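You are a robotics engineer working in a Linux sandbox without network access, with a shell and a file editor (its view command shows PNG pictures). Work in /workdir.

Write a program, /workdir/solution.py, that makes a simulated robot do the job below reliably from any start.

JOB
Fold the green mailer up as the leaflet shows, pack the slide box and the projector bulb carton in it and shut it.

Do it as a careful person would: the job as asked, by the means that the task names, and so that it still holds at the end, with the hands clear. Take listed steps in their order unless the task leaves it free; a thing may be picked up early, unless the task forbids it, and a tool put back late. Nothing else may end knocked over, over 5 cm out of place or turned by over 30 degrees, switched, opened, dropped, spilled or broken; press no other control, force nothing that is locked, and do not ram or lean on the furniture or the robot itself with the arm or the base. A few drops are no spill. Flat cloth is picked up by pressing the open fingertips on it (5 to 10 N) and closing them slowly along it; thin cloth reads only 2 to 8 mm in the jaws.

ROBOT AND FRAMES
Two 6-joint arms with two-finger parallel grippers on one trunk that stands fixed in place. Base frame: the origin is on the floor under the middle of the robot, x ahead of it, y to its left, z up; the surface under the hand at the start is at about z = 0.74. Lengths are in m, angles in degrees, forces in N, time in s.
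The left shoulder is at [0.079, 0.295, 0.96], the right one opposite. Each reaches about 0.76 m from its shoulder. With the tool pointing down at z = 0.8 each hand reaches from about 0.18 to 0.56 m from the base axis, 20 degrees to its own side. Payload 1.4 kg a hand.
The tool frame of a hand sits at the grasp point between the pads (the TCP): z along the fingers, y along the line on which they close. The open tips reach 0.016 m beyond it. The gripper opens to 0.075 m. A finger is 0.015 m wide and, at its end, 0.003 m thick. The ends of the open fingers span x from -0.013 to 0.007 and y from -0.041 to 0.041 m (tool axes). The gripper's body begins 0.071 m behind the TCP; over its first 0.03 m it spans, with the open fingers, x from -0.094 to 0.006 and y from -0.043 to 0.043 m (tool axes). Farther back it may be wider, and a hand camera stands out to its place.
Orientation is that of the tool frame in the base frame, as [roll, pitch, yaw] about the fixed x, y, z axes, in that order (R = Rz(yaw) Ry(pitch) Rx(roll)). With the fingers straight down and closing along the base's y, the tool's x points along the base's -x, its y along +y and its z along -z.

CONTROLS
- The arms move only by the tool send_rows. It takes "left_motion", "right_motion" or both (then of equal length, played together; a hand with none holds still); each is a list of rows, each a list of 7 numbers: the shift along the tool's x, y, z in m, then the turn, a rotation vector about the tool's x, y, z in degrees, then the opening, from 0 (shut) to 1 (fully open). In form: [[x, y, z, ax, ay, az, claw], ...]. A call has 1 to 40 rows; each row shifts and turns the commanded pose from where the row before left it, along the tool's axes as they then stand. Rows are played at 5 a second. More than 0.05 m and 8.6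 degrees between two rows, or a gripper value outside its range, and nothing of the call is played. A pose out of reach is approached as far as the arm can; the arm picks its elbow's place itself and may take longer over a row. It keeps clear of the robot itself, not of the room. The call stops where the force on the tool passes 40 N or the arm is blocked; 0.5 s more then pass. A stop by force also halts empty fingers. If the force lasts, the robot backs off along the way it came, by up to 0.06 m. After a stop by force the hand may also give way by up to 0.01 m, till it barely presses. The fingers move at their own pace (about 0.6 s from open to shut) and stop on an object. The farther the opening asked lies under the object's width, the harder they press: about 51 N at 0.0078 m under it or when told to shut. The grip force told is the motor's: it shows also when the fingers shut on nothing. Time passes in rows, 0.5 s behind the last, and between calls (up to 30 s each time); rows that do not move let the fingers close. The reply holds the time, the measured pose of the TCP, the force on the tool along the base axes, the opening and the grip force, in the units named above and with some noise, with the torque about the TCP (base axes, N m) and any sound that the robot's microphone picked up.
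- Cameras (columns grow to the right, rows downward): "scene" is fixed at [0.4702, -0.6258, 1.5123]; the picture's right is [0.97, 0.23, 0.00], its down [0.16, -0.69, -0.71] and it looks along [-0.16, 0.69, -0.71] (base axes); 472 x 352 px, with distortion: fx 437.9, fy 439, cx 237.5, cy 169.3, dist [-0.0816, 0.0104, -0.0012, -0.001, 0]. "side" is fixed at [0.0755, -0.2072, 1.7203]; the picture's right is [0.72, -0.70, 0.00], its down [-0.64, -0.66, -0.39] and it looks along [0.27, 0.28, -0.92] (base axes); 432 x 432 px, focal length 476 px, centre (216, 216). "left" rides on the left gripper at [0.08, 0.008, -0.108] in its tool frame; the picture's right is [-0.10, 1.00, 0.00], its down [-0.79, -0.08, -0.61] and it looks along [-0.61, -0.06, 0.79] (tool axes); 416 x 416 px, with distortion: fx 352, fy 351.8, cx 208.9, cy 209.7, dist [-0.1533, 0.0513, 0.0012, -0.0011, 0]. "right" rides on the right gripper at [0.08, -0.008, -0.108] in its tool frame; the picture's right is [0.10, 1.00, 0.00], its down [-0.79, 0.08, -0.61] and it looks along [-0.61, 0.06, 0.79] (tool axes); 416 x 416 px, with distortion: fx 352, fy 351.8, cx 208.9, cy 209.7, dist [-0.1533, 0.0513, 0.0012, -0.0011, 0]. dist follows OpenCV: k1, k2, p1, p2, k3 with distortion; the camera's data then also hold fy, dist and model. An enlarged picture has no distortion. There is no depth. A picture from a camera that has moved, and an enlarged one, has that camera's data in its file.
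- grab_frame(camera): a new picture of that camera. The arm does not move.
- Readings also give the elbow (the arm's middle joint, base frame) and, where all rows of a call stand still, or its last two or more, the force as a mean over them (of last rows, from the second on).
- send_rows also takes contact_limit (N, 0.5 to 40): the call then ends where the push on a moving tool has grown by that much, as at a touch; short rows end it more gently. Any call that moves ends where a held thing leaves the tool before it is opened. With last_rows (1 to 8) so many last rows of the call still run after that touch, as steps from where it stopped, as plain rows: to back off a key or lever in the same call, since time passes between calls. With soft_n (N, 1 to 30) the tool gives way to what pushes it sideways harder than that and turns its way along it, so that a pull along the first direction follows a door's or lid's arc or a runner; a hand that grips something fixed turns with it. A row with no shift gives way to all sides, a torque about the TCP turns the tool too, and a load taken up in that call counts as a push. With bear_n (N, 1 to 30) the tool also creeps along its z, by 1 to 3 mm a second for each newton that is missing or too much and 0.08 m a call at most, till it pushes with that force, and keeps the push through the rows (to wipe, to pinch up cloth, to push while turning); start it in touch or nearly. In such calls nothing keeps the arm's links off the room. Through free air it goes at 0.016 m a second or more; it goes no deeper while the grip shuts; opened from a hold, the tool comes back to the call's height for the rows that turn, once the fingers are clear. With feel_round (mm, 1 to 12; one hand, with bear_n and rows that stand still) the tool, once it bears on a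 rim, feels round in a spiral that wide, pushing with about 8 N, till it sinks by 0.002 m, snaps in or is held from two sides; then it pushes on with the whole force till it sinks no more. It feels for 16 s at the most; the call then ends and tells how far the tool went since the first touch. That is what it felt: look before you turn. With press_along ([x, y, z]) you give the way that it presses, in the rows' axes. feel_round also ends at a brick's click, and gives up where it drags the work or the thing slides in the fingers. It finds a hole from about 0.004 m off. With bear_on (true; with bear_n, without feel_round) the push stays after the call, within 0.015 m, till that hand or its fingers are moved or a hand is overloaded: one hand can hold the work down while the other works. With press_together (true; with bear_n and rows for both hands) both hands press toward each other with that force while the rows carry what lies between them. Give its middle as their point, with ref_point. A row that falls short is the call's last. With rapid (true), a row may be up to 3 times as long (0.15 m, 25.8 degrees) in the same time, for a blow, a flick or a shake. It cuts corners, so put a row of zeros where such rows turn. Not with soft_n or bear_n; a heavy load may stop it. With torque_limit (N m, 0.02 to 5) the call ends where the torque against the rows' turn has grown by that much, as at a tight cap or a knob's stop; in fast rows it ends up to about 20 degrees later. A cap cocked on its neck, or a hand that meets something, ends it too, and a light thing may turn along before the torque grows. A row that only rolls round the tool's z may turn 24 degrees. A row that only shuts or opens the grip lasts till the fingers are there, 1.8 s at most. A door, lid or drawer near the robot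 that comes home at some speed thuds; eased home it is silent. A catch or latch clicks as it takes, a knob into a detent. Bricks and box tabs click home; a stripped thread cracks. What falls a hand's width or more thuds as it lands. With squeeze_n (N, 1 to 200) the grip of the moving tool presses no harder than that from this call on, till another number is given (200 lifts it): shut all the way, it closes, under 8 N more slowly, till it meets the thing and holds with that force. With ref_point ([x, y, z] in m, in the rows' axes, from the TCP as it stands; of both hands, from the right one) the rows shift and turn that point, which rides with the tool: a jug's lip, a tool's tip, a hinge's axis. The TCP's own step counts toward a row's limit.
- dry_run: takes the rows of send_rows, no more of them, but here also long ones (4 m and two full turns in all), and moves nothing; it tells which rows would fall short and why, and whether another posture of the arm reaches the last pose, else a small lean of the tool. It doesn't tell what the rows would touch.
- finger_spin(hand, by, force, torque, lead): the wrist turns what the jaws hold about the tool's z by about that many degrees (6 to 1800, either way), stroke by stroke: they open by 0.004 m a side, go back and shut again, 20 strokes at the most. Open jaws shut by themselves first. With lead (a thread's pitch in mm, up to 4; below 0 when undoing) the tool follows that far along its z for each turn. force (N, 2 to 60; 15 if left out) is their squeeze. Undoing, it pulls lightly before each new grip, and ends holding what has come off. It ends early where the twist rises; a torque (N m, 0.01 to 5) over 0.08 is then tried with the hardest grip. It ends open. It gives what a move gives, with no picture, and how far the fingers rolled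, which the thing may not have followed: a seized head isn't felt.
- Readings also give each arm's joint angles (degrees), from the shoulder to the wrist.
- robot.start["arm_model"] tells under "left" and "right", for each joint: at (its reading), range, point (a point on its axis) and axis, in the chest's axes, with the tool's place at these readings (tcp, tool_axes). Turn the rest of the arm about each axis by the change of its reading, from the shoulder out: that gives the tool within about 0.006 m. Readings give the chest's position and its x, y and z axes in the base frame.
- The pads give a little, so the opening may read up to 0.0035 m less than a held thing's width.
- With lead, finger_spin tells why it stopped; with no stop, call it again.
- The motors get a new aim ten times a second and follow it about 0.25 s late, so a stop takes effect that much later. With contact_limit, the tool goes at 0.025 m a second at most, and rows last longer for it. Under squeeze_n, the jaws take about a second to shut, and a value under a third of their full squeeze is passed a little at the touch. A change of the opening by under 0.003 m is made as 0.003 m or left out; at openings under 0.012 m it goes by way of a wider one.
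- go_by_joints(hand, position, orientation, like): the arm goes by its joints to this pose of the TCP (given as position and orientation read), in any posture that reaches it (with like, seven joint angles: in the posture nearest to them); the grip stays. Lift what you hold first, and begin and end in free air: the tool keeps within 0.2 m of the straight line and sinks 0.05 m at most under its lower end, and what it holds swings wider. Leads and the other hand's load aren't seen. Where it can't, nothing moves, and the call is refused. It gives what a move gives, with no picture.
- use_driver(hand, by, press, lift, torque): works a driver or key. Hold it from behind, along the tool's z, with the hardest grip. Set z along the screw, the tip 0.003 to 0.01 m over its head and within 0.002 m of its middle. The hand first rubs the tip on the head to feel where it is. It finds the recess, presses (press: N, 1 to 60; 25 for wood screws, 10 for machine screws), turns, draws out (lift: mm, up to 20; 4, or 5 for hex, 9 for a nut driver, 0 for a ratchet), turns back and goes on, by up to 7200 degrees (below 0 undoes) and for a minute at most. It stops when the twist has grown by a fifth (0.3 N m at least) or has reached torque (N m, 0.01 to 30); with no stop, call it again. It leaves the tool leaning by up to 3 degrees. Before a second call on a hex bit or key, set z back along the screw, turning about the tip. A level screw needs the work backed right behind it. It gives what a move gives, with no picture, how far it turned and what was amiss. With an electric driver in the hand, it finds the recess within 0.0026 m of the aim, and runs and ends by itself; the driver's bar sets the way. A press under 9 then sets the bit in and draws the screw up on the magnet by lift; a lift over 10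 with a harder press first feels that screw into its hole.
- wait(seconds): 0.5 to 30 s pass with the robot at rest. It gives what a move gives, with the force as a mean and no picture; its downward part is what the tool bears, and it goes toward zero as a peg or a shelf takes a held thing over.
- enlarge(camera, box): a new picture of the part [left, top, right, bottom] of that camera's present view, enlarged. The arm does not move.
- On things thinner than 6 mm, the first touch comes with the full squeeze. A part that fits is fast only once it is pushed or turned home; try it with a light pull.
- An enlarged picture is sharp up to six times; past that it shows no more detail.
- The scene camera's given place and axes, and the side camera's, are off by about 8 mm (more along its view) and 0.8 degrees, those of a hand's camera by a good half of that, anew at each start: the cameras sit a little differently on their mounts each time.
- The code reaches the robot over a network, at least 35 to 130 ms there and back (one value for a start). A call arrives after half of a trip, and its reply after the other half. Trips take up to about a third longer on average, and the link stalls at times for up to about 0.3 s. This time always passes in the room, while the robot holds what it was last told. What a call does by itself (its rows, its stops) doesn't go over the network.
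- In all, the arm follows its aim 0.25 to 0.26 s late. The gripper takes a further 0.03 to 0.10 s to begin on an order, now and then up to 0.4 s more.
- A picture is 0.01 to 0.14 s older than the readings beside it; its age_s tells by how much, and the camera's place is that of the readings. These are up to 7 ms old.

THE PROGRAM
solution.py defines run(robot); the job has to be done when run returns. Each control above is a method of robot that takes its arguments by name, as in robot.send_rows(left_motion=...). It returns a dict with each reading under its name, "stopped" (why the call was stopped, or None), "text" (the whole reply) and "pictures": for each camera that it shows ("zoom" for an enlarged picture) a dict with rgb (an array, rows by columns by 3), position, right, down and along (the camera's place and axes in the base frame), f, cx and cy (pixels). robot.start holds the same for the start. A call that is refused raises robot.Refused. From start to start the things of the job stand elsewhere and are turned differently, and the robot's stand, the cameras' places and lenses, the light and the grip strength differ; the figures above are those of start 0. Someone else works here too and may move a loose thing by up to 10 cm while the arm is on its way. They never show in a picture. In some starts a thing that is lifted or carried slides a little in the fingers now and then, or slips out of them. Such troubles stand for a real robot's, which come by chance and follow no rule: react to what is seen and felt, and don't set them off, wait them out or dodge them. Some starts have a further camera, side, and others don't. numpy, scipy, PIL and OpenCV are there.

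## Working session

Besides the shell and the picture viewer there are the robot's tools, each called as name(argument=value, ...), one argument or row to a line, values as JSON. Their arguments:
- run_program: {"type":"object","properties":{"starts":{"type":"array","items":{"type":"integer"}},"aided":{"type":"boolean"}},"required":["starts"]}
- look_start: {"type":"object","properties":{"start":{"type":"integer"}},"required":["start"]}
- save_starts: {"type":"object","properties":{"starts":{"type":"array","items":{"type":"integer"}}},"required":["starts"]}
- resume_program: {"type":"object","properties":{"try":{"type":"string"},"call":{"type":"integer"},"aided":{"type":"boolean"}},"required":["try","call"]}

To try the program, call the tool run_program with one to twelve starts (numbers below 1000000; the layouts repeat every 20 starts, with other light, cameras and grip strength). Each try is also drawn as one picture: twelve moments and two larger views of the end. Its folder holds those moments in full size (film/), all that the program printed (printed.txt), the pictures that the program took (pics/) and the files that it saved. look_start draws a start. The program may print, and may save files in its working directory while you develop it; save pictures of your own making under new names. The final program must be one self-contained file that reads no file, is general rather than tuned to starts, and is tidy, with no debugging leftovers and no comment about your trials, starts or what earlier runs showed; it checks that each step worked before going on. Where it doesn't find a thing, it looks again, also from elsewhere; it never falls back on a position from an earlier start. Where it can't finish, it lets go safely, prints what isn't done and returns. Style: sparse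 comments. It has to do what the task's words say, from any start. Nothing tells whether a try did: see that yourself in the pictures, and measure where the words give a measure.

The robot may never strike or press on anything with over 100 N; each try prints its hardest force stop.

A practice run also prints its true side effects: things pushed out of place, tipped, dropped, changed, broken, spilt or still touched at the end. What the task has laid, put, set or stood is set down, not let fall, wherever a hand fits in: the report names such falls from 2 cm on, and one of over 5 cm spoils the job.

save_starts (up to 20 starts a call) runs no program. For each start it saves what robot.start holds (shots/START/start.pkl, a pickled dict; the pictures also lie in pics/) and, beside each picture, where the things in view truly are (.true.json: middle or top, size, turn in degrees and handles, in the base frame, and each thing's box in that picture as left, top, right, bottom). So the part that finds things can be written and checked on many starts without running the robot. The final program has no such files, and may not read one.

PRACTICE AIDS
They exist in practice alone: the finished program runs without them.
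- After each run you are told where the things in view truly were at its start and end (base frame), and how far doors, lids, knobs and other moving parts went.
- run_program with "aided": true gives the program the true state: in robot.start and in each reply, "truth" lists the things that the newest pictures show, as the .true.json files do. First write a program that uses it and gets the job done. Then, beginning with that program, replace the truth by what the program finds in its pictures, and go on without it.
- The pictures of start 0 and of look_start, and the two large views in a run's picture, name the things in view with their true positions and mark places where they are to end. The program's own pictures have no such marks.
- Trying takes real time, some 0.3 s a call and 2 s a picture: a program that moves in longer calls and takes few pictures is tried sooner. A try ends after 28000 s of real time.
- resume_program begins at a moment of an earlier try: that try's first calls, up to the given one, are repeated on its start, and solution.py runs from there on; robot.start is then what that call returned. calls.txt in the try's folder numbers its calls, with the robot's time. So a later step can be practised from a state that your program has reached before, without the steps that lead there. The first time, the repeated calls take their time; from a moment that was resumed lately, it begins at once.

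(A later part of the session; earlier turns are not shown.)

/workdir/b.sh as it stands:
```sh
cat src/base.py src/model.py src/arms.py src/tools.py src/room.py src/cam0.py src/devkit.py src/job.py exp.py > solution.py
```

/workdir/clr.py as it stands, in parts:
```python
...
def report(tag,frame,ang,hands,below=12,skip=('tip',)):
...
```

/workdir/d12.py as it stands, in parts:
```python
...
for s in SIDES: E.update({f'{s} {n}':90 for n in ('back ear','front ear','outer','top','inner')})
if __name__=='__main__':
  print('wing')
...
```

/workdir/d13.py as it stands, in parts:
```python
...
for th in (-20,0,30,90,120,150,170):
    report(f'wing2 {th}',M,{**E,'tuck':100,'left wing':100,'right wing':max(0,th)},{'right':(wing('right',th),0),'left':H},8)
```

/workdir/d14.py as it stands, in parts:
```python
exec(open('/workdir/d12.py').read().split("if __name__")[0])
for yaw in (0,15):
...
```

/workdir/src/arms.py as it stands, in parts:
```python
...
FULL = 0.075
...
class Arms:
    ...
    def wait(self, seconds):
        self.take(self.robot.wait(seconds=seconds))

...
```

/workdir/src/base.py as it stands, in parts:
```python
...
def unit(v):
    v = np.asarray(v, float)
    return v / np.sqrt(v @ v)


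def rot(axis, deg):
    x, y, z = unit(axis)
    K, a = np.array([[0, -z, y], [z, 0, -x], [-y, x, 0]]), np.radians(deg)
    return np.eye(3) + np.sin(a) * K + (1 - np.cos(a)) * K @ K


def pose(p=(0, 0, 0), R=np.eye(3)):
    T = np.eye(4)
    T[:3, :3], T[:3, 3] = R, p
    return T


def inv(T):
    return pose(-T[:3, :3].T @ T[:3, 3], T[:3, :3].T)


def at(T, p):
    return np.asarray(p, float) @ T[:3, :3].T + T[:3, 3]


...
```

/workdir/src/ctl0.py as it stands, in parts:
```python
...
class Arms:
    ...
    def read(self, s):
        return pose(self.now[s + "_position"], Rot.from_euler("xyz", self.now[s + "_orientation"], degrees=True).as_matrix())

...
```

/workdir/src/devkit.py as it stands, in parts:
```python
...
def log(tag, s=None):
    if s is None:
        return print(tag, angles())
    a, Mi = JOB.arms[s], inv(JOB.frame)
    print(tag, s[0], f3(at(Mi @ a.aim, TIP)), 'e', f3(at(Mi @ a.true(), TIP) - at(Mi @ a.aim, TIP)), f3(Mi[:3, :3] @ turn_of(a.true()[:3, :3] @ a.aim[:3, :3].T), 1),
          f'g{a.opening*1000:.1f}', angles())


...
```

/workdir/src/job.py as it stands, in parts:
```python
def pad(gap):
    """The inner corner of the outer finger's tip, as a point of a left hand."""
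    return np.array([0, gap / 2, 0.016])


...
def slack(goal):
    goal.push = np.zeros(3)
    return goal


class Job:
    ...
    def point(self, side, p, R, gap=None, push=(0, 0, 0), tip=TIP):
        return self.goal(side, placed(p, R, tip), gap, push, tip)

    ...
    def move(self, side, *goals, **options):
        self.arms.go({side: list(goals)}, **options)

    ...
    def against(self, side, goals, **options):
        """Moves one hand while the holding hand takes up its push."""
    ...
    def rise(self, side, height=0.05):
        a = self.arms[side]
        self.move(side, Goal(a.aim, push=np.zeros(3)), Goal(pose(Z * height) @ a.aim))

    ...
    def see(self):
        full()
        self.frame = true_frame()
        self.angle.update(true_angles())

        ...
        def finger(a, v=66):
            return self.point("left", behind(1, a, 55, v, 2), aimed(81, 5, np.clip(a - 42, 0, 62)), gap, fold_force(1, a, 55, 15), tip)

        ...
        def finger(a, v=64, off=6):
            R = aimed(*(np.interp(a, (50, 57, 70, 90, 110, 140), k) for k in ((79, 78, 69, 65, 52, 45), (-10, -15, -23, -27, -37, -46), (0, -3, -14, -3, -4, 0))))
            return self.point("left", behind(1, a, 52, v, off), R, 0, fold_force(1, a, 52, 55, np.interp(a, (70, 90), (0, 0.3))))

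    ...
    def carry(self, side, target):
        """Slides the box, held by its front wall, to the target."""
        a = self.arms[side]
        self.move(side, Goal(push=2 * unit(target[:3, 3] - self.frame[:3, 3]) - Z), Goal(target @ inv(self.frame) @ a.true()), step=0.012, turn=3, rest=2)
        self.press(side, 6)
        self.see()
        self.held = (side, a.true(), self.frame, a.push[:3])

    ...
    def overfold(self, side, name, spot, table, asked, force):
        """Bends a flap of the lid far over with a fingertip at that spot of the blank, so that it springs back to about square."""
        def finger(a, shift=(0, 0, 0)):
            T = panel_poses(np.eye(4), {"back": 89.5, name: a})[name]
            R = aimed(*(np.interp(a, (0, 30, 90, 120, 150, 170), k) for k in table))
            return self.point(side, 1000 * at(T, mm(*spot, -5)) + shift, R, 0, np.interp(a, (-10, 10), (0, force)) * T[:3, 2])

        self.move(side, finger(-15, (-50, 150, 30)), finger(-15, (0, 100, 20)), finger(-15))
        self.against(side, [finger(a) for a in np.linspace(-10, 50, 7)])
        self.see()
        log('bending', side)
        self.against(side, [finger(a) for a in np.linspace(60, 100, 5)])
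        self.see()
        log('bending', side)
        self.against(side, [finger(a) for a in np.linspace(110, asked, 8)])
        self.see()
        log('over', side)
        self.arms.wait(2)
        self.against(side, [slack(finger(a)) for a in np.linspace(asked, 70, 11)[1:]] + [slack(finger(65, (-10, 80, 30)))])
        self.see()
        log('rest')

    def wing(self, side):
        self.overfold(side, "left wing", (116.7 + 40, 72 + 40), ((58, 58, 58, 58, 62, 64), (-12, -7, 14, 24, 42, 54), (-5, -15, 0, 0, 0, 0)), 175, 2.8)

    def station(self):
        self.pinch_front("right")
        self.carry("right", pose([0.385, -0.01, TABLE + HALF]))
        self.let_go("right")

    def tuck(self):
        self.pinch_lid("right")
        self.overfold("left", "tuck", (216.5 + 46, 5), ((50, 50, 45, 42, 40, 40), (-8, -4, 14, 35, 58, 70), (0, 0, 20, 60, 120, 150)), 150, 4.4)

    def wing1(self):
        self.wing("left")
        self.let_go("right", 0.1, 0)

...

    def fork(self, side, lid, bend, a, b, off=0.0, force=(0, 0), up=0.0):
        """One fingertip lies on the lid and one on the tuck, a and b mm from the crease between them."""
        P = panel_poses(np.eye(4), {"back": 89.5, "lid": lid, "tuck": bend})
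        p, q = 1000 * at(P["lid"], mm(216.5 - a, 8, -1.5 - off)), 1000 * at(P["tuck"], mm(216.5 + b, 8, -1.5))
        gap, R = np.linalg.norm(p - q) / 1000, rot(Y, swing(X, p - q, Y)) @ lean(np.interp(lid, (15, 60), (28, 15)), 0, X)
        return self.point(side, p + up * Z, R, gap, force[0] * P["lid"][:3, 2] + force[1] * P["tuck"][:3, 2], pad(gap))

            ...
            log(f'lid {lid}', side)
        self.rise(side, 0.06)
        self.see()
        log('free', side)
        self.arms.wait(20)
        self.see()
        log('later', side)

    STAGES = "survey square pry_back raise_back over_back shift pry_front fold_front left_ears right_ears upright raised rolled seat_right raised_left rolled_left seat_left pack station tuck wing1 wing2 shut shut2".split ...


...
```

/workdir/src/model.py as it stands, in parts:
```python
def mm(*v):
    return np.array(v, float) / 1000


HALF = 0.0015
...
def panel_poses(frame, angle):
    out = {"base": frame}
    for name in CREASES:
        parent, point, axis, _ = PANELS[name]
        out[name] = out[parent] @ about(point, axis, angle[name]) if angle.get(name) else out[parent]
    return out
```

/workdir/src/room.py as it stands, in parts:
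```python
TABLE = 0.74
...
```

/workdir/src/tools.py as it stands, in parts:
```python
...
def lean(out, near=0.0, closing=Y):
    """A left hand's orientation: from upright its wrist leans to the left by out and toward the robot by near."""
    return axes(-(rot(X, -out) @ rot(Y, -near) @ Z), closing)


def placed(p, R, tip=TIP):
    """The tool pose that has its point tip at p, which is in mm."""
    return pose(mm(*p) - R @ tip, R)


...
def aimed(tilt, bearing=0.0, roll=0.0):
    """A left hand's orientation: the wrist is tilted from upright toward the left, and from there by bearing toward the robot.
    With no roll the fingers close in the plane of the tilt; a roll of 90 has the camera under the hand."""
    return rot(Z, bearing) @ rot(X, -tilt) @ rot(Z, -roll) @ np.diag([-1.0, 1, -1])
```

```bash
cd /workdir; python3 - <<'E'
s=open('src/job.py').read()
s=s.replace("120, 150)), 150, 4.4)","120, 150)), 102, 4.4)")
a=s.index("        self.against(side, [finger(a) for a in np.linspace(-10, 50, 7)])"); b=s.index("    def wing(self, side):")
s=s[:a]+'''        self.against(side, [finger(a) for a in np.linspace(-10, asked, asked // 9)])
        self.see()
        log('over', side)
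        self.arms.wait(2)
        self.against(side, [slack(finger(a)) for a in np.linspace(asked, 0.4 * asked, 11)[1:]] + [slack(finger(0.37 * asked, (-10, 110, 30)))])
        self.see()
        log('rest')

'''+s[b:]
a=s.index("    def fork(self"); b=s.index("    STAGES =")
s=s[:a]+'''    def fork(self, side, lid, bend, b, push=(0, 0), off=0.0, up=0.0, tilt=0.0):
        """One fingertip lies on the tuck, b mm from its crease, and the other on the lid."""
        P = panel_poses(np.eye(4), {"back": 89.5, "lid": lid, "tuck": bend})
        q, R = 1000 * at(P["tuck"], mm(216.5 + b, 8, -1.5)), rot(Y, tilt) @ lean(np.interp(lid, (15, 60), (28, 12)), 0, X)
        gap = (off + 1.5 + (q - 1000 * at(P["lid"], mm(216.5, 0, 0))) @ P["lid"][:3, 2]) / -(R[:, 1] @ P["lid"][:3, 2]) / 1000
        return self.point(side, q + up * Z, R, gap, (push[0], 0, -push[1]), pad(-gap))

    def shut(self):
        side = "left"
        self.move("right", self.point("right", (-10, 190, 110), aimed(55, 0, -90)))
        self.move(side, self.point(side, (-70, 70, 190), lean(28, 0, X)), self.fork(side, 0, 65, 34, off=8, up=20))
        self.move(side, self.fork(side, 0, 80, 32, (0, 2), 8, tilt=8), self.fork(side, 0, 100, 30, (0.5, 4.5), 6, tilt=8), self.fork(side, 0, 102, 30, (0, 5), tilt=8), step=0.005)
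        self.see()
        log('fork', side)
        for part in (((8, 102, 30, (0, 5), 0, 0, 5), (15, 102, 30, (0.5, 5))), ((22, 102, 30, (1, 5)), (30, 102, 32, (1.3, 4.5))), ((38, 102, 34, (1.4, 4.5)), (45, 105, 36, (1.6, 4.5))),
                     ((50, 116, 37, (1.8, 5)),), ((56, 116, 37, (1.8, 5.5)), (63, 114, 36, (1.8, 5.5)))):
            self.move(side, *[self.fork(side, *k) for k in part], step=0.006, rest=1)
            self.see()
            log(f'lid {part[-1][:2]}', side)

    def shut2(self):
        side = "left"

        def thumb(lid, s, force, gap=FULL):
            T = panel_poses(np.eye(4), {"back": 89.5, "lid": lid})["lid"]
            return self.point(side, 1000 * at(T, mm(116.7 + s, 8, -1.5)), lean(12, 0, X), gap, force * T[:3, 2], pad(gap))

        self.move(side, thumb(64, 38, 4), step=0.006, rest=2)
        self.see()
        log('loose', side)
        self.move(side, thumb(70, 55, 3), thumb(80, 65, 3), thumb(91, 70, 8), step=0.006, rest=2)
        self.see()
        log(f'lid', side)
        self.move(side, thumb(90, 70, 1), thumb(80, 70, 0), step=0.001)
        self.rise(side, 0.06)
        self.see()
        log('free', side)
        self.move(side, thumb(80, 70, 0), thumb(91, 70, 8), step=0.006)
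        self.arms.wait(30)
        self.arms.wait(30)
        self.move(side, thumb(90, 70, 1), thumb(80, 70, 0), step=0.001)
        self.rise(side, 0.06)
        self.see()
        log('later', side)

'''+s[b:]
s=s.replace('''        self.wing("left")
''','''        self.wing("left")
''')
s=s.replace('''pose([0.385, -0.01, TABLE + HALF])''','''pose([0.375, -0.01, TABLE + HALF])''')
s=s.replace("push=2 * unit(target","push=1 * unit(target")
open('src/job.py','w').write(s)
E
cat > d15.py <<'E'
exec(open('/workdir/d12.py').read().split("if __name__")[0])
def fork(lid, bend, b, push=(0, 0), off=0.0, up=0.0, tilt=0.0):
    P = panel_poses(np.eye(4), {"back": 89.5, "lid": lid, "tuck": bend})
    q, R = 1000 * at(P["tuck"], mm(216.5 + b, 8, -1.5)), rot(Y, tilt) @ lean(np.interp(lid, (15, 60), (28, 12)), 0, X)
    gap = (off + 1.5 + (q - 1000 * at(P["lid"], mm(216.5, 0, 0))) @ P["lid"][:3, 2]) / -(R[:, 1] @ P["lid"][:3, 2]) / 1000
    T=placed(q+up*Z,R,pad(-gap)); print(q.round(),(1000*at(inv(P['lid'])@T,pad(gap))).round(1),round(gap*1000),end=' ')
    return M@T,gap
M=pose([.36,0,.7415])
for k in ((0,65,34,0,8,20),(0,80,32,0,8,0,8),(0,102,30,0,0,0,8),(15,102,30),(30,102,32),(45,105,36),(50,116,37),(56,116,37),(63,114,36)):
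    report(str(k),M,{**E,'lid':k[0],'tuck':k[1],'left wing':99,'right wing':99},{'left':fork(*k)},5)
E
python3 d15.py; sh b.sh
```

```text
[ 23.   8. 181.] [252.6   8.   -9.3] 40 (0, 65, 34, 0, 8, 20) | l q[36, 29, 74, 60, 68, -51] sp28 
[ 22.   8. 172.] [218.2   8.   -9.5] 41 (0, 80, 32, 0, 8, 0, 8) | l q[34, 36, 69, 64, 63, -52] sp24 
[ 23.   8. 160.] [207.6   8.   -1.5] 31 (0, 102, 30, 0, 0, 0, 8) | l q[34, 36, 73, 61, 63, -52] sp27 finger/lid:1 finger/tuck:1
[ -0.   8. 150.] [203.7   8.   -1.5] 32 (15, 102, 30) | l q[38, 25, 92, 45, 68, -49] sp43 finger/lid:2 finger/tuck:3
[-22.   8. 132.] [192.6   8.   -1.5] 38 (30, 102, 32) | l q[41, 26, 94, 45, 73, -46] sp43 finger/lid:4
[-37.   8. 106.] [172.6   8.   -1.5] 51 (45, 105, 36) | l q[44, 29, 94, 45, 78, -45] sp43 finger/tuck:5
[-34.   8.  94.] [160.2   8.   -1.5] 55 (50, 116, 37) | l q[44, 32, 93, 45, 79, -45] sp43 finger/tuck:3
[-37.   8.  85.] [150.1   8.   -1.5] 63 (56, 116, 37) | l q[45, 34, 91, 45, 81, -44] sp43 finger/tuck:2
[-40.   8.  75.] [136.    8.   -1.5] 76 (63, 114, 36) | l q[45, 36, 90, 45, 82, -44] sp43 finger/tuck:1 finger/lid:2
```

```bash
cd /workdir; ls; wc -l src/*.py
```

```text
b.sh
cal1.py
cal2.py
cal3.py
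clr.py
d1.py
d10.py
d11.py
d12.py
d13.py
d14.py
d15.py
d2.py
d3.py
d4.py
d5.py
d6.py
d7.py
d8.py
d9.py
dev.py
dry1.py
dry2.py
dry3.py
dry4.py
exp.py
exp_roll.py
fr1.py
fr2.py
g1.py
lay.py
mont.py
opt.py
pics
plot.py
pre.py
runs
shots
show.sh
solution.py
src
start0
t1.py
v
   23 src/aid.py
  137 src/arms.py
  102 src/base.py
   20 src/cam0.py
   72 src/ctl0.py
  124 src/devkit.py
  611 src/job.py
  155 src/job_old1.py
   45 src/model.py
   55 src/room.py
   27 src/tools.py
 1371 total
```

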